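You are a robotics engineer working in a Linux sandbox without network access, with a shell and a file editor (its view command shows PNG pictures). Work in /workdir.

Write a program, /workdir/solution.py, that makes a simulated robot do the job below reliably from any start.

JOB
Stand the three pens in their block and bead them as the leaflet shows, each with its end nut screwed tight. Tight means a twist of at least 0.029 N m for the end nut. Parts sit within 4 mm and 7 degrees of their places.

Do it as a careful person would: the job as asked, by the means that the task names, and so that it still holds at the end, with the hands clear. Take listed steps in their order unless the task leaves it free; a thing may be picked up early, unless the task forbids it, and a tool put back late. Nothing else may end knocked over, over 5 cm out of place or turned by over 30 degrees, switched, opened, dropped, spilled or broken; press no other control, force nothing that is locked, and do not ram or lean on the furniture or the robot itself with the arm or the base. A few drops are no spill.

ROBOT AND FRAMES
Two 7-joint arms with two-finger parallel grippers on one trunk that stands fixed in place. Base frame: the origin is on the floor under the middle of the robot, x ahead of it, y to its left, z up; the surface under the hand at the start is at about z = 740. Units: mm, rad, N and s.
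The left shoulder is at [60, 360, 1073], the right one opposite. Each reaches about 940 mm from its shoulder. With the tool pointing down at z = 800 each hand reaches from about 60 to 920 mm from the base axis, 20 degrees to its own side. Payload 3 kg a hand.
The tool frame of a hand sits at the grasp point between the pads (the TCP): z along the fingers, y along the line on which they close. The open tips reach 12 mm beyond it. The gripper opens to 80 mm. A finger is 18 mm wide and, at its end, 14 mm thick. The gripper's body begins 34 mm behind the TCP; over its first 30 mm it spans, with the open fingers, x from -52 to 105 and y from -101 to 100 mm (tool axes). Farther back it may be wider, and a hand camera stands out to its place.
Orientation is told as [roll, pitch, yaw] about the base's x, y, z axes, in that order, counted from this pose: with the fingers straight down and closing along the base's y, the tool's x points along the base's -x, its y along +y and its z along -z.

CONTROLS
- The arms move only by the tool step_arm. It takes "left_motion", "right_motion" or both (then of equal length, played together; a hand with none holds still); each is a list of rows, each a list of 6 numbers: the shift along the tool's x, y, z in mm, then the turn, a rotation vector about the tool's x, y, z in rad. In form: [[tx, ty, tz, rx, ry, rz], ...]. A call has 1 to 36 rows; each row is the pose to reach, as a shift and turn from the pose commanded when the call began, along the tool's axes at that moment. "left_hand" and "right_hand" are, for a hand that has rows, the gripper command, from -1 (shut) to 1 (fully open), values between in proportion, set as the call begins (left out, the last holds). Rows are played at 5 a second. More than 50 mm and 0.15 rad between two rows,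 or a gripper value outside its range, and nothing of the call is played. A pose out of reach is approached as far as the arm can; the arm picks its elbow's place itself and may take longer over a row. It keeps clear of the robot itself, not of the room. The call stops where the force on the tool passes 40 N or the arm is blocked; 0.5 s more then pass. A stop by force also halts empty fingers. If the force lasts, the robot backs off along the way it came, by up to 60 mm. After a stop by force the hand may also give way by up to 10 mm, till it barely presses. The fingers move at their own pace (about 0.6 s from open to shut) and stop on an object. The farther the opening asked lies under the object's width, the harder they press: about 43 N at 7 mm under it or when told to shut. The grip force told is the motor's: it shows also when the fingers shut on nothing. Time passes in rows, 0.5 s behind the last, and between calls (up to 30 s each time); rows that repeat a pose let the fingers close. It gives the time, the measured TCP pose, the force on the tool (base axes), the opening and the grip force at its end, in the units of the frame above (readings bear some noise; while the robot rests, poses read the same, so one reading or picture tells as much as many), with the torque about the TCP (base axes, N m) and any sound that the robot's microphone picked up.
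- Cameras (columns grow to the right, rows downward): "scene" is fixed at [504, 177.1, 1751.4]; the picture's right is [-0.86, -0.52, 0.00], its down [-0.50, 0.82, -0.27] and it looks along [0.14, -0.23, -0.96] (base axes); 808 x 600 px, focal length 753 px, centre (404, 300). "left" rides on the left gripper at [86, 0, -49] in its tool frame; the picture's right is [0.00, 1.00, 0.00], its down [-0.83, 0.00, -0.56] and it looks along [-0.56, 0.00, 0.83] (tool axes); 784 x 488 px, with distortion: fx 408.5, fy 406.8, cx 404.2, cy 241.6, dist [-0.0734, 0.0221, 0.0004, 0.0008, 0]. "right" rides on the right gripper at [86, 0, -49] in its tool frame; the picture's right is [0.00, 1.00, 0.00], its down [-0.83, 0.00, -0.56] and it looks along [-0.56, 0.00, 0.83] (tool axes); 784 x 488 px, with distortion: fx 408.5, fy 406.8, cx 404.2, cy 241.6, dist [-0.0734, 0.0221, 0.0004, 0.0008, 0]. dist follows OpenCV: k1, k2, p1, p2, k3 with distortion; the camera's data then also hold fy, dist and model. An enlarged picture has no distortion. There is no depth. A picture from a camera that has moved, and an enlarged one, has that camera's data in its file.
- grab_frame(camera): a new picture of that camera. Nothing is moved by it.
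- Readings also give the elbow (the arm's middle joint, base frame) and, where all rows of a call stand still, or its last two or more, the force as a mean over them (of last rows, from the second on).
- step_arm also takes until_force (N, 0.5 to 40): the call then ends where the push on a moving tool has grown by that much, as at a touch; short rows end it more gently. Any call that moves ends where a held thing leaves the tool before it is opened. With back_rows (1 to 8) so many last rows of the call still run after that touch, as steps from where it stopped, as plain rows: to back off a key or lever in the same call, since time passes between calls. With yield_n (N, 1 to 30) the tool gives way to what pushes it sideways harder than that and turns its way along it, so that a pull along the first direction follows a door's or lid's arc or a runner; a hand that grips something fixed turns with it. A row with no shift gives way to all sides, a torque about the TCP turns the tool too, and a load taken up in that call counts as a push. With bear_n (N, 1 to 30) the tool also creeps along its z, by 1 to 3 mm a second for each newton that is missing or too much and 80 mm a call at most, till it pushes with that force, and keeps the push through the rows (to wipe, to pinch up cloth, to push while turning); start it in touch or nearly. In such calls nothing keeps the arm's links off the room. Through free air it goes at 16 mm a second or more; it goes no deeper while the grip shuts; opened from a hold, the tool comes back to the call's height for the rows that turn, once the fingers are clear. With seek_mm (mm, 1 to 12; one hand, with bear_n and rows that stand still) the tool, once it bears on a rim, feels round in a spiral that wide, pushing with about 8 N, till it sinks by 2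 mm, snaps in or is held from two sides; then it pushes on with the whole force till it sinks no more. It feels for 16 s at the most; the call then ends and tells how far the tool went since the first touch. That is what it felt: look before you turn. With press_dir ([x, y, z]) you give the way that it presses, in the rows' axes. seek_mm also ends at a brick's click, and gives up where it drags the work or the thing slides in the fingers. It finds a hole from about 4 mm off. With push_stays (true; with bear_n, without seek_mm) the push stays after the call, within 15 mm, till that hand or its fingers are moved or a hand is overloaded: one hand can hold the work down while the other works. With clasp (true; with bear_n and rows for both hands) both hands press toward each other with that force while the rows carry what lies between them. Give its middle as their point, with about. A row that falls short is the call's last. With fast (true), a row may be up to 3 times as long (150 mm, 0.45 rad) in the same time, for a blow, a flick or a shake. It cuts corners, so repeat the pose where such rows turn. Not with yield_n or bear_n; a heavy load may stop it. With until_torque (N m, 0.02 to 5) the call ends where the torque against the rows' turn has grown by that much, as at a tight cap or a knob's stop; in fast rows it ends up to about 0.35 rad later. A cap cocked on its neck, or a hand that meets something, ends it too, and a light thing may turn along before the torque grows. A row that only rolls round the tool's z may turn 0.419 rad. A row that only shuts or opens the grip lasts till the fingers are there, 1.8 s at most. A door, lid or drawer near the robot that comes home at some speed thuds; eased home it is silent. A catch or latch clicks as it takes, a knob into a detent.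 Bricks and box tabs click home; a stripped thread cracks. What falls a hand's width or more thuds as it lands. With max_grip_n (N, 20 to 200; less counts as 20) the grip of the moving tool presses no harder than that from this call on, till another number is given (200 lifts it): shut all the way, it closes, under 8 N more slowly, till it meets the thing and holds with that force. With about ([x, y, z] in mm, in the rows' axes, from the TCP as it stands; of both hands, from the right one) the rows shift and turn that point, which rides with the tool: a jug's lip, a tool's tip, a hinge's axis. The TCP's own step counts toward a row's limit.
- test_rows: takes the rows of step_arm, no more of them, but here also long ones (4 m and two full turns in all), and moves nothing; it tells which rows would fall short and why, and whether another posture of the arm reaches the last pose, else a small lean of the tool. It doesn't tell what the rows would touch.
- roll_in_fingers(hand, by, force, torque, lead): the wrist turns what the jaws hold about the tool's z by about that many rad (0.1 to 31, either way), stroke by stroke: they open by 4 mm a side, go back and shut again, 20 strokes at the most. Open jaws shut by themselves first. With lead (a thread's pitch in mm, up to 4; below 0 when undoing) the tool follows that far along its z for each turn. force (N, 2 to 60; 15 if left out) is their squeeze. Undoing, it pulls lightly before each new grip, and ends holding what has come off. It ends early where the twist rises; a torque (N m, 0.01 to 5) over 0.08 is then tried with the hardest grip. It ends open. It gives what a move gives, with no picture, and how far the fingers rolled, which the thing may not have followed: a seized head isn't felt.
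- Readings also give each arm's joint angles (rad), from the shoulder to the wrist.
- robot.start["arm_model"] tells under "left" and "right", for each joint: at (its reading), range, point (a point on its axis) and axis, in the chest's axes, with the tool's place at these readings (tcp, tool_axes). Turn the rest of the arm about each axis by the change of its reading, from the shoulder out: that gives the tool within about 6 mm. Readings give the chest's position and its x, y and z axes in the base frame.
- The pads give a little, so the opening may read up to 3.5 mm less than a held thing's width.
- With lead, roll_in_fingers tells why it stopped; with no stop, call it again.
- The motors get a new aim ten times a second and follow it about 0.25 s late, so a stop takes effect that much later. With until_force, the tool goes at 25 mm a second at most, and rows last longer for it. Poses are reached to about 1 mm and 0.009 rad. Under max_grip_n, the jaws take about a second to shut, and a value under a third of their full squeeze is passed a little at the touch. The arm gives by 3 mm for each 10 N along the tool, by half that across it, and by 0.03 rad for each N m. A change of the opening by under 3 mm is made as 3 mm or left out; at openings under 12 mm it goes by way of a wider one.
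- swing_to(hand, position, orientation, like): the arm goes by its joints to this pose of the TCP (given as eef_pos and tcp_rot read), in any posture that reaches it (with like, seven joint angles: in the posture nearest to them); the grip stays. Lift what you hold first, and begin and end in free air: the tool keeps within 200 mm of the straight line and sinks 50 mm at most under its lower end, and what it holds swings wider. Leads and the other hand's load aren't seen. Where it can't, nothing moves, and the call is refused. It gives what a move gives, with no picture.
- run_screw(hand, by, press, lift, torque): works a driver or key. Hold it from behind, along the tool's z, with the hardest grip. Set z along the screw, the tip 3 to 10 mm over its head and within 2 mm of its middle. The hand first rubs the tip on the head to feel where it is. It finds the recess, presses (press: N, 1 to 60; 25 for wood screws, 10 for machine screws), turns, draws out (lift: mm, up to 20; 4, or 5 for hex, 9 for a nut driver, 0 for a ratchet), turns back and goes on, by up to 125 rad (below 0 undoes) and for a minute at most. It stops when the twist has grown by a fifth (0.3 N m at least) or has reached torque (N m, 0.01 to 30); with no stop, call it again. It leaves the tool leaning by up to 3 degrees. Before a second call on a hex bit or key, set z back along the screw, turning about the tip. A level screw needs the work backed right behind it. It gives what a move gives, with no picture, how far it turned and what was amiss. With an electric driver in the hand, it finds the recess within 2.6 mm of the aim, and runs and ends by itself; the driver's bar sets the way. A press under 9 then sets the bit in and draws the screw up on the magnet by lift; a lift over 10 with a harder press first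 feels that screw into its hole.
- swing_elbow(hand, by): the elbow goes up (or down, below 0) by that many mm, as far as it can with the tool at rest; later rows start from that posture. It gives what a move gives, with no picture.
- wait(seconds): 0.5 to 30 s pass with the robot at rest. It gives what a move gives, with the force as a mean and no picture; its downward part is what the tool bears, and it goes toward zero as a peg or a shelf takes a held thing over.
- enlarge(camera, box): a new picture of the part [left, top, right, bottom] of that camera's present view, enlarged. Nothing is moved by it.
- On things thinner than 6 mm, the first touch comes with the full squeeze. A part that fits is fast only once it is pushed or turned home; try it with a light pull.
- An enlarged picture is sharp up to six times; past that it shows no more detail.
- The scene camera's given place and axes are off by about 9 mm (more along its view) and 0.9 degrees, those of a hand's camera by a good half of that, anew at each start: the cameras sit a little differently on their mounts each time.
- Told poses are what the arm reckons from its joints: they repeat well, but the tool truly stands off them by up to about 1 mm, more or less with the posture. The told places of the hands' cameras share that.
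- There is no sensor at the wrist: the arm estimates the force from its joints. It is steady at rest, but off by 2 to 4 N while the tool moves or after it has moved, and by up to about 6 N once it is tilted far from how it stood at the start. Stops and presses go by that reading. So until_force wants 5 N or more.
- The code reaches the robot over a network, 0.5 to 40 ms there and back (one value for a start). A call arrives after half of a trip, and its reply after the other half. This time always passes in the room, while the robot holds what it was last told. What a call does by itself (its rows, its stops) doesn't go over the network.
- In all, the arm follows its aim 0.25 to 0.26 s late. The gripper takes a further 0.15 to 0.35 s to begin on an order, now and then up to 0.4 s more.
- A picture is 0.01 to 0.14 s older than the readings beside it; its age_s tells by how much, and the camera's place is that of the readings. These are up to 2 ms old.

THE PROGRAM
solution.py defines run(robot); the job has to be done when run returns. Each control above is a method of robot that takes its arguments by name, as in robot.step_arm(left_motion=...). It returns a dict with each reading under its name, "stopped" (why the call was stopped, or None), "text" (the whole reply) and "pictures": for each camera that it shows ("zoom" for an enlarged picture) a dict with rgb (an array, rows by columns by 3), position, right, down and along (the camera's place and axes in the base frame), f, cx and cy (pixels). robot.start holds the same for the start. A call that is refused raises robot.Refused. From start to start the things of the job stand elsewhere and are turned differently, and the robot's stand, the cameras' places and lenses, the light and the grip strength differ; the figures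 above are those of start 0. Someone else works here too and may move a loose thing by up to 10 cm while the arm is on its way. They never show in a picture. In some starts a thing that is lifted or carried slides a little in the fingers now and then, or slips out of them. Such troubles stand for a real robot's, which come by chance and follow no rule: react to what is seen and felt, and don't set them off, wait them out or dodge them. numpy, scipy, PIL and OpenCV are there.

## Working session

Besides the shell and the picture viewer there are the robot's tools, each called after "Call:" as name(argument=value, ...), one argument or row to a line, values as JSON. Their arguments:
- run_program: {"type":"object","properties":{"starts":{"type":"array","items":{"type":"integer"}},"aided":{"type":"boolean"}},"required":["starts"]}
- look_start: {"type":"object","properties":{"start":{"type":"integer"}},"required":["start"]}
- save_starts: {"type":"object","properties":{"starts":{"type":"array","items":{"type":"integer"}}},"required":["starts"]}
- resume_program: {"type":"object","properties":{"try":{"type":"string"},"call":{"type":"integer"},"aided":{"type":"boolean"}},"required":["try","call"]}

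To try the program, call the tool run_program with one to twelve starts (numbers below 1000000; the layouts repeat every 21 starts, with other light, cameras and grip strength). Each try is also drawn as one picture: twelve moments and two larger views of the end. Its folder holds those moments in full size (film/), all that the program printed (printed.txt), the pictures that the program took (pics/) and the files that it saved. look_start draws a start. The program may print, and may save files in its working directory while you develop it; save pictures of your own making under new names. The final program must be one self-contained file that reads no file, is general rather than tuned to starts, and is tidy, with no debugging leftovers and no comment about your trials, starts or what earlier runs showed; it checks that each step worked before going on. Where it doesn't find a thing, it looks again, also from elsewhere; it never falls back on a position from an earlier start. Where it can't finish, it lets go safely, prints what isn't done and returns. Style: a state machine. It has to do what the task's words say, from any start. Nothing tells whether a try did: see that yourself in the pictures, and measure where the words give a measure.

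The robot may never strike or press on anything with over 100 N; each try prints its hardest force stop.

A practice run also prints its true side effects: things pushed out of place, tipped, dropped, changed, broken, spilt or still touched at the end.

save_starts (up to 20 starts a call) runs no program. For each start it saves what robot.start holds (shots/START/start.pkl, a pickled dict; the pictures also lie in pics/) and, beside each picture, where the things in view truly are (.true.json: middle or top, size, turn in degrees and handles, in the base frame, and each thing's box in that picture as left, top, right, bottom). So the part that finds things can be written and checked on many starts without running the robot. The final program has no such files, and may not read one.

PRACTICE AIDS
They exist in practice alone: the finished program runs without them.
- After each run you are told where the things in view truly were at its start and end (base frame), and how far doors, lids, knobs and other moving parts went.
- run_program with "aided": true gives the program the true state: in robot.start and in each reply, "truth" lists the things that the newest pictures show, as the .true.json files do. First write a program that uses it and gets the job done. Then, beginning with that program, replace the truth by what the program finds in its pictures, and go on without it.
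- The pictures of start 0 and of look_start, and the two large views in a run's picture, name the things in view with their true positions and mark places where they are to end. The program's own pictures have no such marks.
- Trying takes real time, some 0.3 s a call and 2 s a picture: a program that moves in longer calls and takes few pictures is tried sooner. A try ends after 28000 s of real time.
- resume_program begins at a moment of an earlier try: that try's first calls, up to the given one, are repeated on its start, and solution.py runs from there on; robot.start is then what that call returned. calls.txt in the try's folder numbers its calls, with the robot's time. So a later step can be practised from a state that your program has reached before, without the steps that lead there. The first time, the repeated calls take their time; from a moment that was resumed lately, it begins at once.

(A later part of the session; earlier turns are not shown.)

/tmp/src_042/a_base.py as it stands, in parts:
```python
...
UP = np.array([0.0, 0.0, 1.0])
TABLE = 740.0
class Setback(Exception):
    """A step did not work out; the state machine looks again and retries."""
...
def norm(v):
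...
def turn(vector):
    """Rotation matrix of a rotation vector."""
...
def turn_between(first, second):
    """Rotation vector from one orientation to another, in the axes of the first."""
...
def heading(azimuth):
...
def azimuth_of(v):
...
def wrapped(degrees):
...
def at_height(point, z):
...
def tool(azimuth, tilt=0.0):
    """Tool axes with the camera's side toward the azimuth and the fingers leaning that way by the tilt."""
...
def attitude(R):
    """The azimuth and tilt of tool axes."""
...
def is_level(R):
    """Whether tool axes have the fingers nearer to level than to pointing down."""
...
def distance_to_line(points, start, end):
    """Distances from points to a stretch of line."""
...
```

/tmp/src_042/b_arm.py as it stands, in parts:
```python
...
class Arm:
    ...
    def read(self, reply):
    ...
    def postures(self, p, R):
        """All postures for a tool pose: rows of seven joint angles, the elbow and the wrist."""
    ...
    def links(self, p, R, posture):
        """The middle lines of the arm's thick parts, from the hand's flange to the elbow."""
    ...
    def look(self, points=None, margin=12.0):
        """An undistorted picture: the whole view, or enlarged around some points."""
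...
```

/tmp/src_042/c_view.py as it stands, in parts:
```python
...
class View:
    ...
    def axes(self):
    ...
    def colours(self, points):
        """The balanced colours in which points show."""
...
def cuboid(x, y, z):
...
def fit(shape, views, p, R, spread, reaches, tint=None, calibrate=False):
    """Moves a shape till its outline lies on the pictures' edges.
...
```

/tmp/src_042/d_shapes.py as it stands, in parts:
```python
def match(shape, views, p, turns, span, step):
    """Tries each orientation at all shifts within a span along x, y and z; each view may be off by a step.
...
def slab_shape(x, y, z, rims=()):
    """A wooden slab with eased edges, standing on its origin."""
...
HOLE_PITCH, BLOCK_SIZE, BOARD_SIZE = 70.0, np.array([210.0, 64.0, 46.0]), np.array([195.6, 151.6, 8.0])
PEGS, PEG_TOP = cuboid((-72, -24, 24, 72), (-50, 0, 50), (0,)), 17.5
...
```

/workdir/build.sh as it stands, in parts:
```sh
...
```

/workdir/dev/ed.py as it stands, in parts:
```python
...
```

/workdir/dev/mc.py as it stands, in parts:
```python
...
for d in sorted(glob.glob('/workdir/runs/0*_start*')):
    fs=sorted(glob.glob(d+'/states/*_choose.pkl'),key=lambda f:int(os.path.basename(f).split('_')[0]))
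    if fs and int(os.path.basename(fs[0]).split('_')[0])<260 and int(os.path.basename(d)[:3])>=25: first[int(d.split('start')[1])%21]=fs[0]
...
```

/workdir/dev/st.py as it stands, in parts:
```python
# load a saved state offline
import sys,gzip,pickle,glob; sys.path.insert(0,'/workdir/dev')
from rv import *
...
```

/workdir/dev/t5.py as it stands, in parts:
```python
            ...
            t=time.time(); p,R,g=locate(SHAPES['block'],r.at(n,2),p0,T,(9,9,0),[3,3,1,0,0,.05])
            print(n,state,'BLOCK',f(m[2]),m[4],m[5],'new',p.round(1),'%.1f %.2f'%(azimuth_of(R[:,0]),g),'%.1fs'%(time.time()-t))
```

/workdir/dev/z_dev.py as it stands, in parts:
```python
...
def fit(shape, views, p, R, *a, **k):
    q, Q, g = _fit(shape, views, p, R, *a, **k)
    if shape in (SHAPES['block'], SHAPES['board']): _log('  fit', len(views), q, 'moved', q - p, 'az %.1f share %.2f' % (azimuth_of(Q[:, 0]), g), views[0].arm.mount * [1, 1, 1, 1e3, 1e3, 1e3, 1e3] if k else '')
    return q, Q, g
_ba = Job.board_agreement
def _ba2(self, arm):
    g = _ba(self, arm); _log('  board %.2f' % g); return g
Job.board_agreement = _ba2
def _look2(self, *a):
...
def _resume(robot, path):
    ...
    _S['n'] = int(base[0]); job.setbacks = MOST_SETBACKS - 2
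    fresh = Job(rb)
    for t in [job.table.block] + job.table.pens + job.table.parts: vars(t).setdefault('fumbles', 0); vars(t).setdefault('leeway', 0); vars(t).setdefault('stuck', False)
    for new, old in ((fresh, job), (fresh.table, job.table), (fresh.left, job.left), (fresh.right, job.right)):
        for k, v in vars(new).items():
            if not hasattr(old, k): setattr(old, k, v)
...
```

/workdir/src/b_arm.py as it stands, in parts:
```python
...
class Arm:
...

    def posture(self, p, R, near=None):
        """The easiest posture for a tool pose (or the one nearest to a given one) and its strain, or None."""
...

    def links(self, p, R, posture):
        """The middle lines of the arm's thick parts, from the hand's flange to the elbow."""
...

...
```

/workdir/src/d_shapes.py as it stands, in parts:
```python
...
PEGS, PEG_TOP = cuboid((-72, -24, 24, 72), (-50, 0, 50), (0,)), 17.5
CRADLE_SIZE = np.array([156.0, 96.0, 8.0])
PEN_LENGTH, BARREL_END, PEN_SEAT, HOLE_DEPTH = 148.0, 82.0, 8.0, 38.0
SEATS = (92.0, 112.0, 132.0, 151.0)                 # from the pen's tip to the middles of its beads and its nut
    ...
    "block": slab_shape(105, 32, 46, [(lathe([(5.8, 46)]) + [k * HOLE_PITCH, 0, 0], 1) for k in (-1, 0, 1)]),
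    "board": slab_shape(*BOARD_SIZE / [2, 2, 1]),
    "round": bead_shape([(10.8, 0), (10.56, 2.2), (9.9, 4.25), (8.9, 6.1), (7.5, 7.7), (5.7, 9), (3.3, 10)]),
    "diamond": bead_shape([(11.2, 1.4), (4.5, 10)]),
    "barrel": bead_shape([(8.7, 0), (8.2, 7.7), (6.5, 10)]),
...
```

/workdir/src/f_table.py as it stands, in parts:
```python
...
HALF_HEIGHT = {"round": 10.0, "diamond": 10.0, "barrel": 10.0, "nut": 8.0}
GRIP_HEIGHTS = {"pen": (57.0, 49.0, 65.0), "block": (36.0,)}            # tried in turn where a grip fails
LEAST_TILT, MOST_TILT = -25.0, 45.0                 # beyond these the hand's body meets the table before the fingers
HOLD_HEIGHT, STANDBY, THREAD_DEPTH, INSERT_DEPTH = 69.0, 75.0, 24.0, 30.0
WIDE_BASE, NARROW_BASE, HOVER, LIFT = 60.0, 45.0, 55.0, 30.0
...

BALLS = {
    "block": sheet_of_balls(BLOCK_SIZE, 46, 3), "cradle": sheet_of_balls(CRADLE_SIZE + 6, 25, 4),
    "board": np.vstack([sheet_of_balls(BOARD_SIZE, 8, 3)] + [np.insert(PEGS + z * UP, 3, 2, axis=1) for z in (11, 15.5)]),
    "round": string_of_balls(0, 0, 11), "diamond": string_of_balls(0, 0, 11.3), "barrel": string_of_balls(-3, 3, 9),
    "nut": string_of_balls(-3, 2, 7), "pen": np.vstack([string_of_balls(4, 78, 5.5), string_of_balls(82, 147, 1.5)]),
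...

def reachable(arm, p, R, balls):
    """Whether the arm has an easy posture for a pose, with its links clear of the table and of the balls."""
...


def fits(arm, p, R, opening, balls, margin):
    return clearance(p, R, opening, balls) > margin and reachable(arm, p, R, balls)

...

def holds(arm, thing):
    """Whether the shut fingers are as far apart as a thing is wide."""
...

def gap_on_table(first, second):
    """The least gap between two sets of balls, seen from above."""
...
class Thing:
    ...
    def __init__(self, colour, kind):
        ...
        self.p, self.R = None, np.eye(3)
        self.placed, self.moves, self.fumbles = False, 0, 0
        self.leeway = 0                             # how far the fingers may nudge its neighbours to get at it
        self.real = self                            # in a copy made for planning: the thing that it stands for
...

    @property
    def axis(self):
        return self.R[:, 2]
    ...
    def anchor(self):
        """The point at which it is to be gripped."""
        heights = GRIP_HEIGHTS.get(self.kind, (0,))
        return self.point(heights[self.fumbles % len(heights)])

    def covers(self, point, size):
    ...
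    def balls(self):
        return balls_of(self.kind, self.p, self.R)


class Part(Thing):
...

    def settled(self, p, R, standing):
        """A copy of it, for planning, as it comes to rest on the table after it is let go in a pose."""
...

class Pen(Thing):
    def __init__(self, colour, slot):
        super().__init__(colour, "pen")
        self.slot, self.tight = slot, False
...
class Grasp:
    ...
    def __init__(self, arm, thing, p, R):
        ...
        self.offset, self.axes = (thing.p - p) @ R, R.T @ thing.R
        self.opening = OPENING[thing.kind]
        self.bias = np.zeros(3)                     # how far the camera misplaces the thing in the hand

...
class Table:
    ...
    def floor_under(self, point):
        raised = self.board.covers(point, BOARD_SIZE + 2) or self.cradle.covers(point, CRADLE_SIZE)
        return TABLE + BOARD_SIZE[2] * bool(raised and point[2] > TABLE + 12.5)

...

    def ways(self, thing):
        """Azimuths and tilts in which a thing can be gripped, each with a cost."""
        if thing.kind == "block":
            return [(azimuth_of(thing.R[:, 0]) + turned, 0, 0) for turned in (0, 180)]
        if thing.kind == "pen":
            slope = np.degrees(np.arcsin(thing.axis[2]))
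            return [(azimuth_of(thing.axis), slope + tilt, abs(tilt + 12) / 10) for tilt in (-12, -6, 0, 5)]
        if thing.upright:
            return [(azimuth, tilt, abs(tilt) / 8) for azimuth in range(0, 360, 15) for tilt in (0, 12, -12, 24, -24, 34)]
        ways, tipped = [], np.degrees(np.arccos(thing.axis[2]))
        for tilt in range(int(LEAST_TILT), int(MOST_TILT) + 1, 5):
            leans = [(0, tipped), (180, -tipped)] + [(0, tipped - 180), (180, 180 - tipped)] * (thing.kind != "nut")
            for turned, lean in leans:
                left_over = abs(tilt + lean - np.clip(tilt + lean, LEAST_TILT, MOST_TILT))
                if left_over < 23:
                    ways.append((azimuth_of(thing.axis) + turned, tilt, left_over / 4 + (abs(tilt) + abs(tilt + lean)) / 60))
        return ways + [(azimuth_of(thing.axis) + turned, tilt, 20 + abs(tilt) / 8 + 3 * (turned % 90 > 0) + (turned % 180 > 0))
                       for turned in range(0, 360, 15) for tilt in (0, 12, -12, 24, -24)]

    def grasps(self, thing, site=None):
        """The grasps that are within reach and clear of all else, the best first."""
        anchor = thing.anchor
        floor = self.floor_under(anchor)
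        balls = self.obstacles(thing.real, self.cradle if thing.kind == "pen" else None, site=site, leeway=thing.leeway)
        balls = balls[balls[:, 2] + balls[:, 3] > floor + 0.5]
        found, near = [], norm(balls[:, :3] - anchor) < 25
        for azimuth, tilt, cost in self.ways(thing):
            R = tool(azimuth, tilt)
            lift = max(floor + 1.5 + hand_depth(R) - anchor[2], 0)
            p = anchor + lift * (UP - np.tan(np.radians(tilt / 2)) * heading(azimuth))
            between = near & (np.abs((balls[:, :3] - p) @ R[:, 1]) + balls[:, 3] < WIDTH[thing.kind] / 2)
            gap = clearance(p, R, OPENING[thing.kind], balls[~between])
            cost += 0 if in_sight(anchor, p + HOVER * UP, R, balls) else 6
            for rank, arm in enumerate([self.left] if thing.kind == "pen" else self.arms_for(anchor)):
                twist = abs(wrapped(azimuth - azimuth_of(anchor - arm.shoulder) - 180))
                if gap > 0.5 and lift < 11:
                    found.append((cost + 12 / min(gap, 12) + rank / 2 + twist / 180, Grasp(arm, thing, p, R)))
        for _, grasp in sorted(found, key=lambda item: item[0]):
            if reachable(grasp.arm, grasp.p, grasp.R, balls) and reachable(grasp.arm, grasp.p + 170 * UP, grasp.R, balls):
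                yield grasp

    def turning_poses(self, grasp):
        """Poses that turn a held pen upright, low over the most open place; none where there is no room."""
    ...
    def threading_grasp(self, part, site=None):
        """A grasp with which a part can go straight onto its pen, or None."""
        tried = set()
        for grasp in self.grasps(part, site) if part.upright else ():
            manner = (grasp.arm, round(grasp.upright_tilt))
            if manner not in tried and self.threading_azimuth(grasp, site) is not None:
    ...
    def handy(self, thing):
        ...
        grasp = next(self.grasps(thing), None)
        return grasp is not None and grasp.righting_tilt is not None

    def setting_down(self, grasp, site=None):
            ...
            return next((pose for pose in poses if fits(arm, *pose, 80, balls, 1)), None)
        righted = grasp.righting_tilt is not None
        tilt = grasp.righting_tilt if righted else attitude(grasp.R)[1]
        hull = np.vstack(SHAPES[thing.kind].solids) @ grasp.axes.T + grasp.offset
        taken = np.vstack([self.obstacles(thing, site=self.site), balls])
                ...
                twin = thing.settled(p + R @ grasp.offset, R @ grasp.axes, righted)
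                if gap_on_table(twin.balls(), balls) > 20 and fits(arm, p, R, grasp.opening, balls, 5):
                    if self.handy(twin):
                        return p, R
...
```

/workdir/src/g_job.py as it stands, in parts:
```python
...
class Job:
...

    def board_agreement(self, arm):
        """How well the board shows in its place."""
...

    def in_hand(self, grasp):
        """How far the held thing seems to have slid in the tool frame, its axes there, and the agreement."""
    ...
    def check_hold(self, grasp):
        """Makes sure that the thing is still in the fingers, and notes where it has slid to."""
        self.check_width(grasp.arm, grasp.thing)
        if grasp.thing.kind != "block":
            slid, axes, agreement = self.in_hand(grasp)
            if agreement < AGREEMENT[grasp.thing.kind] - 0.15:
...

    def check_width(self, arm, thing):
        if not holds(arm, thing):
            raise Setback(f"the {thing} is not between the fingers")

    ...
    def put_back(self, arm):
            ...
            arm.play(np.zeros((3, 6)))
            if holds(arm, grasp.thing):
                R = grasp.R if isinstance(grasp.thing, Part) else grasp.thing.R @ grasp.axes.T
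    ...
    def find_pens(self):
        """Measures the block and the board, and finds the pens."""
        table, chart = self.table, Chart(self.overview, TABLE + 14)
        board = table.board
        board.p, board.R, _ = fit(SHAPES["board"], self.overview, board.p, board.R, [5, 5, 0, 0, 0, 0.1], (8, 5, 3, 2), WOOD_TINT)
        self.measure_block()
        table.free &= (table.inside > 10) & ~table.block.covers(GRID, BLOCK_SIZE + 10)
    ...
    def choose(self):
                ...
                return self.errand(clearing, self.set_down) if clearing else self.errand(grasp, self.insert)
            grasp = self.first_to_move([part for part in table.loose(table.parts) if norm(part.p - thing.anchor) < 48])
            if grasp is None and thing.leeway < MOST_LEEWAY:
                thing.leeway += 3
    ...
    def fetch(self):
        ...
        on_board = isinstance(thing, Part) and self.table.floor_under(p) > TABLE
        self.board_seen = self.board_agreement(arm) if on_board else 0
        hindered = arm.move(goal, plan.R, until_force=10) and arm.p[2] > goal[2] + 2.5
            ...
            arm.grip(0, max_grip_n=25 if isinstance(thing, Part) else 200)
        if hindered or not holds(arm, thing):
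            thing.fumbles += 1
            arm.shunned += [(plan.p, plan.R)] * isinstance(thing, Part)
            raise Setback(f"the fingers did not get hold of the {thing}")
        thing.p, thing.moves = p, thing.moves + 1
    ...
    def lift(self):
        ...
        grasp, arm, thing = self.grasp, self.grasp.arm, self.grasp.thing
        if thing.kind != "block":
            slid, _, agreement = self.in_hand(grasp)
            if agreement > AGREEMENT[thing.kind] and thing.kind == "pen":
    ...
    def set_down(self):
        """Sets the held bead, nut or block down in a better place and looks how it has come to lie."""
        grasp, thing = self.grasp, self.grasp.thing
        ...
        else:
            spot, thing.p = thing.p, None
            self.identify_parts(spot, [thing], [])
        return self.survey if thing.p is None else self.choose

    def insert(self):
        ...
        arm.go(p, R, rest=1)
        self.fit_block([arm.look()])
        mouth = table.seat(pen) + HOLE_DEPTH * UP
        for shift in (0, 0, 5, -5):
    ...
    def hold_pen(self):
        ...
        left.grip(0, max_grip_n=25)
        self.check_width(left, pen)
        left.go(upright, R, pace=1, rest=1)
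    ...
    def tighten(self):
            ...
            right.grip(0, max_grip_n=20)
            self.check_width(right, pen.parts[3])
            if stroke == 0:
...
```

```bash
cd /workdir && python3 dev/lg.py 042_63 0 2000 "SETBACK|fetch|STOP|SOUND|lift" 150 | tail -42
```

```text
[311 463s] lift 
[335 492s] fetch black pen left [706.7 294.9 763.1] [6.3 -12] off [-55.4 0 14.7] 
[345 509s] lift 
[357 526s] SETBACK the block is not where it was 
[365 539s] STOP step_arm stopped in row 5 (left hand): until_force [707.6 291.7 763.8] 
[417 611s] fetch black pen left [705.8 291.8 763.1] [6.1 -12.1] off [-55.5 0 14.1] 
[426 630s] lift 
[438 646s] SETBACK the block is not where it was 
[496 724s] fetch black pen left [705.2 291.6 763.1] [6.5 -12] off [-55.5 0 14.7] 
[505 743s] lift 
[517 759s] SETBACK the block is not where it was 
[524 772s] STOP step_arm stopped in row 5 (left hand): until_force [705 290.8 763.6] 
[575 841s] fetch black pen left [704 291.2 763.1] [6.1 -12.2] off [-55.4 0 14.8] 
[583 858s] lift 
[595 875s] SETBACK the block is not where it was 
[600 884s] STOP step_arm stopped in row 4 (left hand): the held thing left the tool; the commanded pose is now the measured one [704.9 290.9 935.6] 
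[600 884s] SOUND heard: thud 
[600 884s] SETBACK the left arm did not get to [705 291 935]: stopped in row 4 (left hand): the held thing left the tool; the commanded pose is now th
[650 954s] fetch black pen left [723.4 272.1 763.6] [-20.2 -16.7] off [-54.3 0 21.5] 
[657 971s] STOP step_arm stopped in row 1 (left hand): until_force [724.1 272.2 773.1] 
[657 971s] SETBACK the fingers did not get hold of the black pen 
[707 1038s] fetch black pen left [712.7 277.9 755.2] [-21.5 -12.5] off [-47.5 0 14.5] 
[713 1054s] STOP step_arm stopped in row 1 (left hand): until_force [713.6 277.7 773.4] 
[713 1054s] SETBACK the fingers did not get hold of the black pen 
[763 1120s] fetch black pen left [737 276.7 763.1] [-24.5 -12] off [-62.5 0 23.7] 
[770 1137s] STOP step_arm stopped in row 1 (left hand): until_force [743.8 274 772.7] 
[770 1137s] SETBACK the fingers did not get hold of the black pen 
[820 1205s] fetch black pen left [725.8 269.5 755] [-28.3 -11.3] off [-55.4 0 15.1] 
[827 1224s] STOP step_arm stopped in row 1 (left hand): until_force [730.5 267.5 773.5] 
[827 1224s] SETBACK the fingers did not get hold of the black pen 
[877 1301s] fetch black pen left [718.4 273.3 755] [-28.3 -11.1] off [-47.7 0 12.9] 
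[884 1321s] STOP step_arm stopped in row 1 (left hand): until_force [724.1 270.4 772.3] 
[884 1321s] SETBACK the fingers did not get hold of the black pen 
[934 1391s] fetch black pen left [742.1 272.9 763.1] [-28.1 -12.2] off [-62.5 0 23.7] 
[941 1410s] STOP step_arm stopped in row 1 (left hand): until_force [744.3 272 772.8] 
[941 1410s] SETBACK the fingers did not get hold of the black pen 
[991 1487s] fetch black pen left [731.2 265 763.1] [-28.6 -11.8] off [-54.7 0 22.1] 
[998 1507s] STOP step_arm stopped in row 1 (left hand): until_force [733.4 264.3 772.5] 
[998 1507s] SETBACK the fingers did not get hold of the black pen 
[1048 1581s] fetch black pen left [724.7 269.1 763.1] [-28.3 -11.8] off [-46.9 0 20.5] 
[1055 1599s] STOP step_arm stopped in row 1 (left hand): until_force [726.3 269.1 772.4] 
[1055 1599s] SETBACK the fingers did not get hold of the black pen 
```

```bash
cd /workdir && python3 dev/rv.py 042_start63 2 0.62 640:2 655:1 996:1 && python3 dev/lg.py 042_63 600 657 "locate.*pen" 170 | tail -4
```

```text
[640 942s] loc 2 [662 24.3 899.3] mv [3 -0.9 -0.4] axis [-1 -0.5 100] 0.16 | teal pen err [3 -0.7 77.3] t 0 
[650 954s] loc 2 [737.5 267 752.6] mv [1.7 -0.9 4.7] axis [93.5 -34.4 -8.3] 0.72 | black pen err [0.5 0 0.6] t 95 
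[650 954s] loc 2 [697.5 281.6 755] mv [5.6 -2.1 -1.9] axis [-94.1 33.7 3.9] 0.34 | black pen err [-39.5 14.6 3] t 95 
[655 969s] loc 1 [737.5 267 752.6] mv [0 0 0] axis [93.5 -34.4 -8.3] 0.75 | black pen err [0.5 0 0.6] t 95 
```

View /workdir/view/a.png

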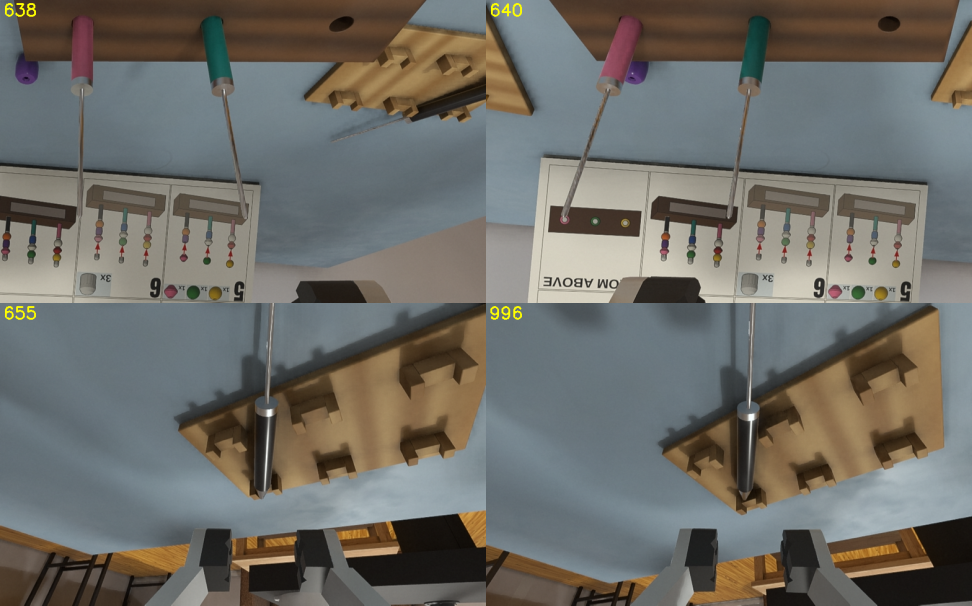

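```bash
cd /workdir && rm -rf /tmp/src_042b && cp -r src /tmp/src_042b && python3 - <<'E'
import sys; sys.path.insert(0,'dev')
from ed import *
# ---- arm: stretched postures
between(B,'    def posture(self, p, R, near=None):','    def links(','''    def posture(self, p, R, stretched=False):
        """The easiest posture for a tool pose and its strain, or None. Stretched, the elbow may be almost straight."""
        rows = self.postures(p, R)
        least_bend, most_droop = (0.42, 110) if stretched else (0.56, 30)
        room = np.minimum(rows[:, :7] - self.limits[:, 0], self.limits[:, 1] - rows[:, :7])
        room[:, 3] = np.minimum(room[:, 3], rows[:, 3] - least_bend)
        usable = (room.min(axis=1) > 0.08) & (rows[:, 9] > self.shoulder[2] - most_droop)
        usable &= (np.abs(rows[:, 4]) < 1.9) | is_level(R)      # the wrist flips over only for a level hand
        if not usable.any():
            return None, np.inf
        rows, room = rows[usable], room[usable]
        strain = rows[:, 2] ** 2 + 0.3 * rows[:, 4] ** 2 + (0.1 / room).sum(axis=1)
        return rows[strain.argmin()], strain.min()

''')
# ---- shapes
sub(D,'''CRADLE_SIZE = np.array([156.0, 96.0, 8.0])
''','''CRADLE_SIZE, SUPPORTS = np.array([156.0, 96.0, 8.0]), cuboid((-50, 0, 50), (-24, 24), (0,))
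''')
sub(D,'''    "board": slab_shape(*BOARD_SIZE / [2, 2, 1]),
''','''    "board": slab_shape(*BOARD_SIZE / [2, 2, 1]),
    "cradle": slab_shape(*CRADLE_SIZE / [2, 2, 1]),
''')
# ---- table
sub(F,'''GRIP_HEIGHTS = {"pen": (57.0, 49.0, 65.0), "block": (36.0,)}            # tried in turn where a grip fails
''','''GRIP_HEIGHT = {"pen": 57.0, "block": 36.0}
''')
between(F,'BALLS = {','    "round": string_of_balls','''def cluster_of_balls(places, offsets, radius):
    return np.insert((places[:, None] + offsets).reshape(-1, 3), 3, radius, axis=1)


BALLS = {
    "block": sheet_of_balls(BLOCK_SIZE, 46, 3),
    "board": np.vstack([sheet_of_balls(BOARD_SIZE, 8, 3), cluster_of_balls(PEGS, np.outer((11, 15.5), UP), 2)]),
    "cradle": np.vstack([sheet_of_balls(CRADLE_SIZE, 8, 3),
                         cluster_of_balls(SUPPORTS, cuboid((-10, -5, 5, 10), (-2, 2), (12, 17)), 3.5)]),
''')
between(F,'def reachable(','def fits(','''def reachable(arm, p, R, balls, stretched=False):
    """Whether the arm has an easy posture for a pose, with its links clear of the table and of the balls."""
    posture, strain = arm.posture(p, R, stretched)
    if strain > 6 or posture[12] < TABLE + 70:
        return False
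    if any(norm(p[:2] - q[:2]) < 25 and norm(turn_between(R, Q)) < 0.3 for q, Q in arm.shunned):
        return False
    gaps = [distance_to_line(balls[:, :3], start, end) - balls[:, 3] for start, end in arm.links(p, R, posture)]
    return np.min(gaps, initial=np.inf) > (54 if stretched else 64)


''')
between(F,'def holds(','def gap_on_table(','''def holds(arm, width):
    """Whether the shut fingers are about a width apart."""
    return -4.5 < arm.width - width < 5


''')
sub(F,'''        self.placed, self.moves, self.fumbles = False, 0, 0
''','''        self.placed, self.moves = False, 0
''')
sub(F,'''        """The point at which it is to be gripped."""
        heights = GRIP_HEIGHTS.get(self.kind, (0,))
        return self.point(heights[self.fumbles % len(heights)])
''','''        """The point at which it is best gripped."""
        return self.point(GRIP_HEIGHT.get(self.kind, 0))
''')
s=open(F).read(); a=s.index('    def settled(self'); b=s.index('\n\nclass Pen(')
settled=s[a:b]; s=s[:a].rstrip('\n')+'\n'+s[b:]
s=s.replace('''        return balls_of(self.kind, self.p, self.R)
''','''        return balls_of(self.kind, self.p, self.R)

'''+settled,1)
open(F,'w').write(s)
between(F,'''        self.opening = OPENING[thing.kind]
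''','''    @property
    def place(self):''','''        self.opening, self.width, self.shape = OPENING[thing.kind], WIDTH[thing.kind], SHAPES[thing.kind]
        self.bias = np.zeros(3)                     # how far the camera misplaces the thing in the hand
        self.watched = thing.kind != "block"        # whether the hand's camera sees the shape in the fingers
        if thing.kind == "pen":
            height = (p - thing.p) @ thing.axis
            self.shape, self.watched = SHAPES["collar"], 45 < height < 69 and self.axes[0, 2] > 0
            self.width = self.width if height < BARREL_END else ROD_WIDTH

''')
sub(F,'HOLD_HEIGHT, STANDBY,','ROD_WIDTH, HOLD_HEIGHT, STANDBY,'); sub(F,'= 69.0, 75.0, 24.0, 30.0','= 2.0, 69.0, 75.0, 24.0, 30.0')
sub(F,'point[2] > TABLE + 12.5','point[2] > TABLE + 11')
between(F,'    def ways(self, thing):','    def turning_poses(','''    def ways(self, thing):
        """Points, azimuths and tilts at which a thing can be gripped, each with a cost."""
        anchor, azimuth, tipped = thing.anchor, azimuth_of(thing.axis), np.degrees(np.arccos(min(thing.axis[2], 1)))
        if thing.kind == "block":
            return [(anchor, azimuth_of(thing.R[:, 0]) + turned, 0, 0) for turned in (0, 180)]
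        if thing.kind == "pen":
            best = 0 if anchor[2] < self.floor_under(anchor) + 7.5 else -12     # square fingers get lower
            return [(anchor + shift * thing.axis, azimuth, 90 - tipped + tilt, abs(tilt - best) / 10 + abs(shift) / 8)
                    for shift in (0, -8, 8) for tilt in (-12, -6, 0, 5)]
        if thing.upright:
            return [(anchor, turned, tilt, abs(tilt) / 8)
                    for turned in range(0, 360, 15) for tilt in (0, 12, -12, 24, -24, 34)]
        ways = [(anchor, azimuth + turned, tilt, 20 + abs(tilt) / 8 + 3 * (turned % 90 > 0) + (turned % 180 > 0))
                for turned in range(0, 360, 15) for tilt in (0, 12, -12, 24, -24)]
        leans = [(0, tipped), (180, -tipped)] + [(0, tipped - 180), (180, 180 - tipped)] * (thing.kind != "nut")
        for tilt, (turned, lean) in itertools.product(range(int(LEAST_TILT), int(MOST_TILT) + 1, 5), leans):
            left_over = abs(tilt + lean - np.clip(tilt + lean, LEAST_TILT, MOST_TILT))
            if left_over < 23:
                ways.append((anchor, azimuth + turned, tilt, left_over / 4 + (abs(tilt) + abs(tilt + lean)) / 60))
        return ways

    def spare_ways(self, thing):
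        """Ways that serve only to put a thing elsewhere: a pen by any part of it, a far bead with the finger tips."""
        if thing.kind == "pen":
            azimuth, slope = azimuth_of(thing.axis), np.degrees(np.arcsin(thing.axis[2]))
            return [(thing.point(height), azimuth + 90 - 90 * way, way * slope, abs(height - 50) / 40)
                    for height in (24, 34, 44, 54, 64, 76, 96, 110, 124, 138) for way in (1, -1)]
        outward = [azimuth_of(thing.p - arm.shoulder) for arm in (self.left, self.right) if thing.kind != "block"]
        return [(thing.p - short * heading(azimuth + turned), azimuth + turned, tilt, short + abs(turned) / 20)
                for azimuth in outward for turned in (0, -15, 15) for tilt in (34, 40, 45) for short in (0, 2.5, 4.5)]

    def grasps(self, thing, site=None, spare=False):
        """The grasps that are within reach and clear of all else, the best first."""
        around, found = self.obstacles(thing.real, site=site, leeway=thing.leeway), []
        for anchor, azimuth, tilt, cost in self.spare_ways(thing) if spare else self.ways(thing):
            R, floor = tool(azimuth, tilt), self.floor_under(anchor)
            balls = around[around[:, 2] + around[:, 3] > floor + 0.5]
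            lift = max(floor + 1.5 + hand_depth(R) - anchor[2], 0)
            p = anchor + lift * (UP - np.tan(np.radians(tilt / 2)) * heading(azimuth))
            between = np.abs((balls[:, :3] - p) @ R[:, 1]) + balls[:, 3] < WIDTH[thing.kind] / 2
            gap = clearance(p, R, OPENING[thing.kind], balls[~between | (norm(balls[:, :3] - anchor) > 25)])
            if gap > 0.5 and lift < 11:
                cost += 12 / min(gap, 12) + 6 * (not in_sight(anchor, p + HOVER * UP, R, balls))
                for rank, arm in enumerate(self.arms_for(anchor) if spare or thing.kind != "pen" else [self.left]):
                    twist = abs(wrapped(azimuth - azimuth_of(anchor - arm.shoulder) - 180))
                    found.append((cost + rank / 2 + twist / 180, Grasp(arm, thing, p, R), balls))
        for _, grasp, balls in sorted(found, key=lambda item: item[0]):
            if all(reachable(grasp.arm, grasp.p + z * UP, grasp.R, balls, spare and not z) for z in (0, 170)):
                yield grasp

''')
sub(F,'''        return grasp is not None and grasp.righting_tilt is not None
''','''        return grasp is not None and (thing.kind == "pen" or grasp.righting_tilt is not None)
''')
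sub(F,'''        righted = grasp.righting_tilt is not None
        tilt = grasp.righting_tilt if righted else attitude(grasp.R)[1]
''','''        righted = thing.kind != "pen" and grasp.righting_tilt is not None
        tilt = grasp.righting_tilt if righted else 0 if thing.kind == "pen" else attitude(grasp.R)[1]
''')
sub(F,'''                if gap_on_table(twin.balls(), balls) > 20 and fits(arm, p, R, grasp.opening, balls, 5):
''','''                rooms = gap_on_table(twin.balls(), balls), min(self.inside[cell_of(ball)] for ball in twin.balls()) - 10
                if min(rooms) > 20 and fits(arm, p, R, grasp.opening, balls, 5):
''')
sub(F,'''        tried = set()
        for grasp in self.grasps(thing):
            manner = (grasp.righting_tilt''','''        tried = set()
        for grasp in itertools.chain(self.grasps(thing), self.grasps(thing, spare=True)):
            manner = (grasp.righting_tilt''')
# ---- job
between(G,'    def board_agreement(self, arm):','    def in_hand(','''    def agreement_of(self, thing, arm):
        """How well the block or the board shows in its place."""
        return match(SHAPES[thing.kind], [arm.look()], thing.p, [thing.R], (3, 3, 0), 1.0)[2]

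''')
sub(G,'self.board_agreement(arm)','self.agreement_of(self.table.board, arm)',0)
sub(G,'''        self.fit_block([arm.look()])
''','''        if self.agreement_of(table.block, arm) < AGREEMENT["block"] - 0.15:
            raise Setback("the block is not where it was")
''')
sub(G,'''        self.check_width(grasp.arm, grasp.thing)
        if grasp.thing.kind != "block":
''','''        self.check_width(grasp.arm, grasp.thing, grasp.width)
        if grasp.watched:
''')
sub(G,'''    def check_width(self, arm, thing):
        if not holds(arm, thing):
''','''    def check_width(self, arm, thing, width):
        if not holds(arm, width):
''')
sub(G,'self.check_width(left, pen)','self.check_width(left, pen, WIDTH["pen"])')
sub(G,'self.check_width(right, pen.parts[3])','self.check_width(right, pen.parts[3], WIDTH["nut"])')
sub(G,'            if holds(arm, grasp.thing):','            if holds(arm, grasp.width):')
sub(G,'''        if hindered or not holds(arm, thing):
            thing.fumbles += 1
            arm.shunned += [(plan.p, plan.R)] * isinstance(thing, Part)
''','''        if hindered or not holds(arm, plan.width):
            arm.shunned += [(plan.p, plan.R)] * (thing.kind != "block")
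''')
sub(G,'''        if thing.kind != "block":
            slid, _, agreement = self.in_hand(grasp)''','''        if grasp.watched:
            slid, _, agreement = self.in_hand(grasp)''')
sub(G,'''        """Measures the block and the board, and finds the pens."""
        table, chart = self.table, Chart(self.overview, TABLE + 14)
        board = table.board
        board.p, board.R, _ = fit(SHAPES["board"], self.overview, board.p, board.R, [5, 5, 0, 0, 0, 0.1], (8, 5, 3, 2), WOOD_TINT)
''','''        """Measures the board, the cradle and the block, and finds the pens."""
        table, chart = self.table, Chart(self.overview, TABLE + 14)
        for tray in table.loose([table.board, table.cradle]):
            tray.p, tray.R, _ = fit(SHAPES[tray.kind], self.overview, tray.p, tray.R, [5, 5, 0, 0, 0, 0.1],
                                    (8, 5, 3, 2), WOOD_TINT)
''')
sub(G,'''            grasp = self.first_to_move([part for part in table.loose(table.parts) if norm(part.p - thing.anchor) < 48])
''','''            near = [part for part in table.loose(table.parts) if norm(part.p - thing.anchor) < 48]
            grasp = self.first_to_move([thing] + near)
''')
sub(G,'''        """Sets the held bead, nut or block down in a better place and looks how it has come to lie."""''','''        """Sets the held thing down in a better place and looks how it has come to lie."""''')
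sub(G,'''        else:
            spot, thing.p = thing.p, None
''','''        elif thing.kind == "pen":
            centre, thing.p = thing.point(50), None
            self.identify_pen(thing, at_height(centre, TABLE + 8), azimuth_of(thing.axis))
        else:
            spot, thing.p = thing.p, None
''')
sub(Z,'''_ba = Job.board_agreement
def _ba2(self, arm):
    g = _ba(self, arm); _log('  board %.2f' % g); return g
Job.board_agreement = _ba2''','''_ba = Job.agreement_of
def _ba2(self, thing, arm):
    g = _ba(self, thing, arm); _log('  %s %.2f' % (thing.kind, g)); return g
Job.agreement_of = _ba2''')
sub(Z,"(SHAPES['block'], SHAPES['board'])","(SHAPES['block'], SHAPES['board'], SHAPES['cradle'])")
sub(Z,"    fresh = Job(rb)\n","""    fresh = Job(rb)
    for g in (job.grasp, job.left.load, job.right.load):
        if g and not hasattr(g, 'watched'): g.width = WIDTH[g.thing.kind]; g.watched = g.thing.kind != 'block'; g.shape = SHAPES['collar' if g.thing.kind == 'pen' else g.thing.kind]
""")
E
./build.sh && cat > /tmp/cr.py <<'E'
import sys; sys.path.insert(0,'/workdir/dev')
from st import *
ims=[]
for d in sorted(glob.glob('/workdir/runs/042_start*')):
    name=os.path.basename(d); r=Run(name)
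    fs=sorted(glob.glob(d+'/states/*_choose.pkl'),key=lambda f:int(os.path.basename(f).split('_')[0])); J=load(fs[0]); T=J.table
    vs=[r.view(i) for i in range(6)]
    for v in vs: v.arm.mount=(J.left if v.arm.side=='left' else J.right).mount
    c=T.cradle; p,R,g=fit(SHAPES['cradle'],vs,c.p,c.R,[5,5,0,0,0,0.1],(8,5,3,2),WOOD_TINT)
    mv=p-c.p; da=azimuth_of(R[:,0])-azimuth_of(c.R[:,0]); c.p,c.R=p,R
    out=[]
    for pen in T.pens:
        gr=next(T.grasps(pen),None)
        out.append(((pen.anchor-p)@R)[:2].round(1).tolist()+[round(wrapped(2*(azimuth_of(pen.axis)-azimuth_of(R[:,1])))/2,1), None if gr is None else (round(-gr.offset@gr.axes[:,2]),round(attitude(gr.R)[1]),round(clearance(gr.p,gr.R,27,c.balls()[c.balls()[:,2]>749]),1))])
    print(name[-2:],mv[:2],'%.1f %.2f'%(da,g),str(out).replace('np.float64',''))
E
python3 /tmp/cr.py
```

```text
1936 solution.py
63 [1.9  2.98] 1.4 0.64 [[3.1, 7.9, (0.1), (49, -12, (7.5))], [54.3, 8.1, (0.0), (49, 0, (9.4))], [-47.3, 7.8, (-0.0), (49, -12, (7.4))]]
64 [1.3  3.89] 1.5 0.53 [[3.1, 8.0, (-0.1), (49, -12, (7.6))], [54.1, 8.2, (-0.2), (49, 0, (9.2))], [-47.1, 8.7, (-0.2), (49, -12, (8.4))]]
66 [4.37 3.81] -0.0 0.50 [[-3.8, -6.9, (0.3), (49, -6, (7.2))], [-55.0, -7.6, (0.2), (49, 0, (9.0))], [46.4, -7.6, (0.5), (49, 0, (9.0))]]
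71 [2.16 3.29] -0.0 0.36 [[-4.2, -8.5, (-1.5), (49, -12, (7.8))], [-55.1, -7.8, (-1.6), (49, -12, (7.2))], [46.0, -11.1, (-1.7), (49, -13, (6.4))]]
73 [2.4  4.45] -0.5 0.57 [[3.5, 7.8, (-0.1), (49, -12, (7.5))], [54.7, 4.0, (-0.1), (57, -13, (5.9))], [-46.2, 8.3, (-0.3), (49, -12, (8.0))]]
74 [2.9  1.47] -0.4 0.25 [[-3.2, -9.2, (-0.0), (49, -12, (8.7))], [-54.4, -9.2, (-0.2), (49, -12, (8.7))], [47.2, -7.4, (0.5), (49, -6, (7.7))]]
79 [3.3  0.43] -1.5 0.55 [[-3.2, -8.2, (-0.1), (49, -6, (8.6))], [-54.1, -8.6, (-0.1), (49, -12, (8.2))], [47.0, -8.7, (-0.2), (49, -6, (9.1))]]
81 [1.66 5.03] -2.2 0.60 [[3.5, 7.3, (-0.2), (49, -12, (6.9))], [54.4, 7.4, (-0.3), (49, -12, (7.0))], [-46.4, 8.5, (-0.4), (49, -12, (8.2))]]
82 [3.5  2.37] 0.8 0.62 [[-3.0, -12.5, (-0.0), (49, -11, (5.5))], [-53.9, -12.3, (-0.0), (49, 0, (5.1))], [46.9, -3.3, (0.0), (57, -11, (6.7))]]
86 [-1.    3.22] 1.5 0.33 [[1.7, 10.8, (3.0), (49, -12, (6.8))], [52.6, 13.9, (2.9), (49, -12, (3.8))], [-48.2, 9.8, (2.7), (49, -12, (7.7))]]
89 [0.26 2.44] 2.0 0.33 [[-3.4, -10.8, (-3.0), (49, -12, (6.7))], [-54.5, -9.3, (-3.1), (49, -12, (7.9))], [46.6, -14.5, (-2.9), (49, -12, (2.9))]]
99 [3.22 2.64] -3.7 0.55 [[-3.2, -8.6, (-0.4), (49, -12, (8.2))], [-54.3, -8.0, (-0.6), (49, 0, (9.4))], [46.9, -8.9, (-0.5), (49, -12, (8.5))]]
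```

```bash
cd /workdir && cat > /tmp/cr2.py <<'E'
import sys; sys.path.insert(0,'/workdir/dev')
from st import *
ims=[]
for name in ('042_start63','042_start74'):
    d='/workdir/runs/'+name; r=Run(name)
    fs=sorted(glob.glob(d+'/states/*_choose.pkl'),key=lambda f:int(os.path.basename(f).split('_')[0])); J=load(fs[0]); T=J.table
    vs=[r.view(i) for i in range(6)]
    for v in vs: v.arm.mount=(J.left if v.arm.side=='left' else J.right).mount
    c=T.cradle; p,R,g=fit(SHAPES['cradle'],vs,c.p,c.R,[5,5,0,0,0,0.1],(8,5,3,2),WOOD_TINT)
    # rectified views in the cradle's frame
    for v,z in ((vs[3],8),(vs[4],8),(vs[4],20)):
        X,Y=np.meshgrid(np.arange(-100,100,0.4),np.arange(-70,70,0.4)); P=np.dstack([X,Y,X*0+z])@R.T+p
        im=np.uint8(np.clip(v.colours(P),0,255)).copy()
        f=lambda x,y:(int((x+100)/0.4),int((y+70)/0.4))
        if z==8: cv2.rectangle(im,f(-78,-48),f(78,48),(0,255,0),1)
        else:
            for s in SUPPORTS: cv2.rectangle(im,f(s[0]-12,s[1]-4.5),f(s[0]+12,s[1]+4.5),(0,255,0),1)
        ims.append(im)
show(ims,3,0.9)
E
python3 /tmp/cr2.py
```

```text
(no output)
```

View /workdir/view/a.png

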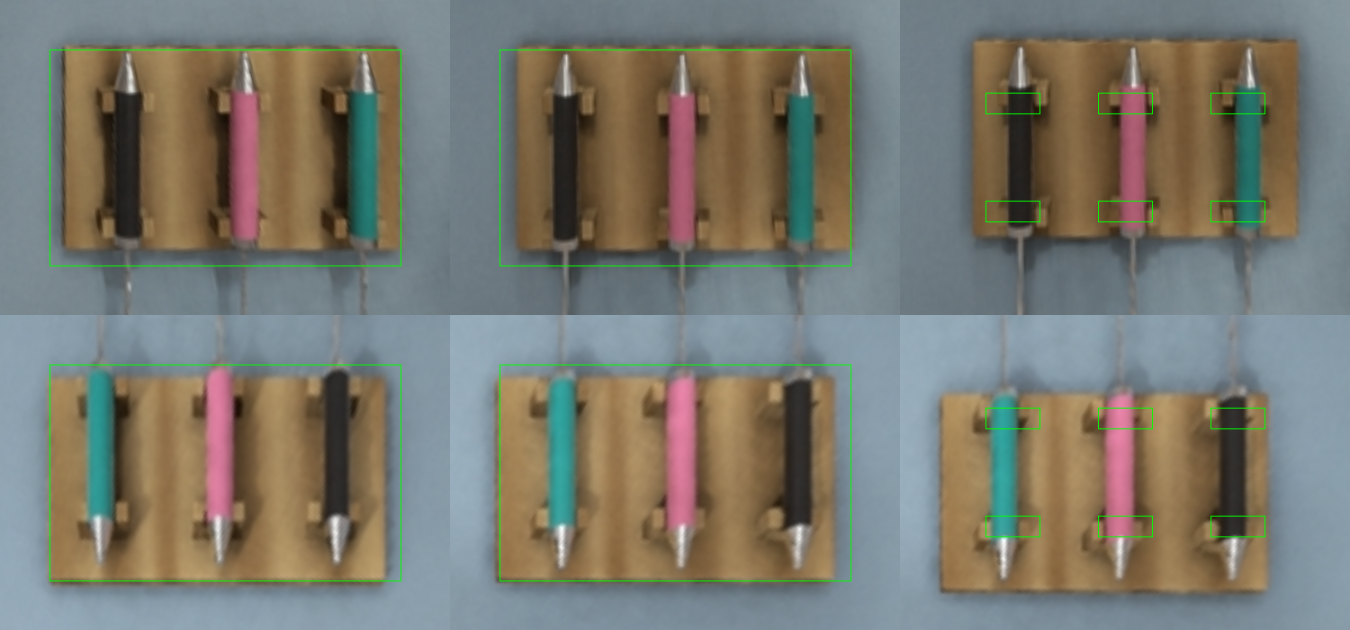

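```bash
cd /workdir && cat > /tmp/cr3.py <<'E'
import sys; sys.path.insert(0,'/workdir/dev')
from st import *
data=[]
for d in sorted(glob.glob('/workdir/runs/042_start*')):
    name=os.path.basename(d); r=Run(name)
    fs=sorted(glob.glob(d+'/states/*_choose.pkl'),key=lambda f:int(os.path.basename(f).split('_')[0])); J=load(fs[0]); T=J.table
    vs=[r.view(i) for i in range(6)]
    for v in vs: v.arm.mount=(J.left if v.arm.side=='left' else J.right).mount
    data.append((T,vs))
for L,W,H in ((150,90,8),(148,90,8),(150,88,8),(152,90,8),(150,92,8),(150,90,6),(150,90,10)):
    sh=slab_shape(L/2,W/2,H); res=[]; rel=[]
    for T,vs in data:
        c=T.cradle; p,R,g=fit(sh,vs,c.p,c.R,[5,5,0,0,0,0.1],(8,5,3,2),WOOD_TINT); res.append(g)
        if T.pens[0].axis@R[:,1]<0: R=turn(UP*np.pi)@R
        rel.append(np.r_[np.sort([((pen.anchor-p)@R)[0] for pen in T.pens]),np.mean([((pen.anchor-p)@R)[1] for pen in T.pens]),np.mean([wrapped(azimuth_of(pen.axis)-azimuth_of(R[:,1])) for pen in T.pens])])
    print(L,W,H,'%.2f %.2f'%(np.mean(res),min(res)),np.mean(rel,0),np.std(rel,0))
E
python3 /tmp/cr3.py
```

```text
150 90 8 0.71 0.57 [-50.36  -0.25  50.81  11.21  -0.02] [0.38 0.25 0.33 0.67 0.14]
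148 90 8 0.78 0.64 [-50.54  -0.43  50.63  11.22  -0.05] [0.45 0.46 0.5  0.66 0.15]
150 88 8 0.70 0.59 [-50.36  -0.25  50.81  11.4   -0.11] [0.38 0.26 0.35 0.68 0.13]
152 90 8 0.64 0.44 [-49.11   0.99  52.05  11.22  -0.04] [0.37 0.22 0.3  0.66 0.16]
150 92 8 0.49 0.45 [-50.35  -0.24  50.82  10.42  -0.03] [0.37 0.23 0.32 0.71 0.16]
150 90 6 0.83 0.62 [-50.16  -0.05  51.01  10.83  -0.05] [0.53 0.55 0.56 0.7  0.13]
150 90 10 0.55 0.44 [-50.1    0.01  51.07  11.43  -0.01] [0.48 0.33 0.4  0.67 0.13]
```

```bash
cd /workdir && sed -i 's/^for L,W,H in .*/for L,W,H in ((149,90,6),(149,89,6),(149,90,5),(149,90,7),(148,90,6),(149,91,6),(149,89,7)):/' /tmp/cr3.py && python3 /tmp/cr3.py && cat > /tmp/cr4.py <<'E'
import sys; sys.path.insert(0,'/workdir/dev')
from st import *
name='042_start63'; d='/workdir/runs/'+name; r=Run(name); J=state(name,650); T=J.table; c=T.cradle
vs=r.at(650,2)+r.at(655,1)+r.at(996,1)
p,R,g=fit(slab_shape(74.5,45,6),vs,c.p,c.R,[5,5,0,0,0,0.1],(8,5,3,2,1.5),WOOD_TINT); print(p,g)
if R[0,1]<0: R=turn(UP*np.pi)@R
ims=[]
for v,z in ((vs[0],20),(vs[1],20),(vs[2],20),(vs[3],20)):
    X,Y=np.meshgrid(np.arange(-90,90,0.3),np.arange(-60,60,0.3)); P=np.dstack([X,Y,X*0+z])@R.T+p
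    im=np.uint8(np.clip(v.colours(P)*1.3,0,255)).copy()
    f=lambda x,y:(int((x+90)/0.3),int((y+60)/0.3))
    for s in cuboid((-50.6,0,50.6),(-21.5,31),(0,)): cv2.rectangle(im,f(s[0]-12,s[1]-4.5),f(s[0]+12,s[1]+4.5),(0,255,0),1)
    ims.append(im)
show(ims,2,0.9)
E
python3 /tmp/cr4.py
```

```text
149 90 6 0.85 0.63 [-50.06   0.05  51.11  10.83  -0.05] [0.6  0.61 0.62 0.71 0.16]
149 89 6 0.78 0.61 [-50.06   0.05  51.11  10.93  -0.05] [0.6  0.61 0.62 0.71 0.15]
149 90 5 0.80 0.59 [-49.84   0.27  51.33  10.65  -0.04] [0.62 0.63 0.64 0.73 0.16]
149 90 7 0.83 0.65 [-50.33  -0.22  50.84  11.05  -0.06] [0.46 0.48 0.5  0.67 0.12]
148 90 6 0.81 0.63 [-50.03   0.08  51.14  10.83  -0.06] [0.66 0.67 0.68 0.71 0.15]
149 91 6 0.78 0.60 [-50.05   0.06  51.12  10.71  -0.05] [0.61 0.62 0.63 0.71 0.13]
149 89 7 0.84 0.69 [-50.33  -0.22  50.84  11.11  -0.06] [0.45 0.48 0.51 0.7  0.14]
650_fetch.pkl
[701.97 240.17 740.  ] 0.5808580858085809
```

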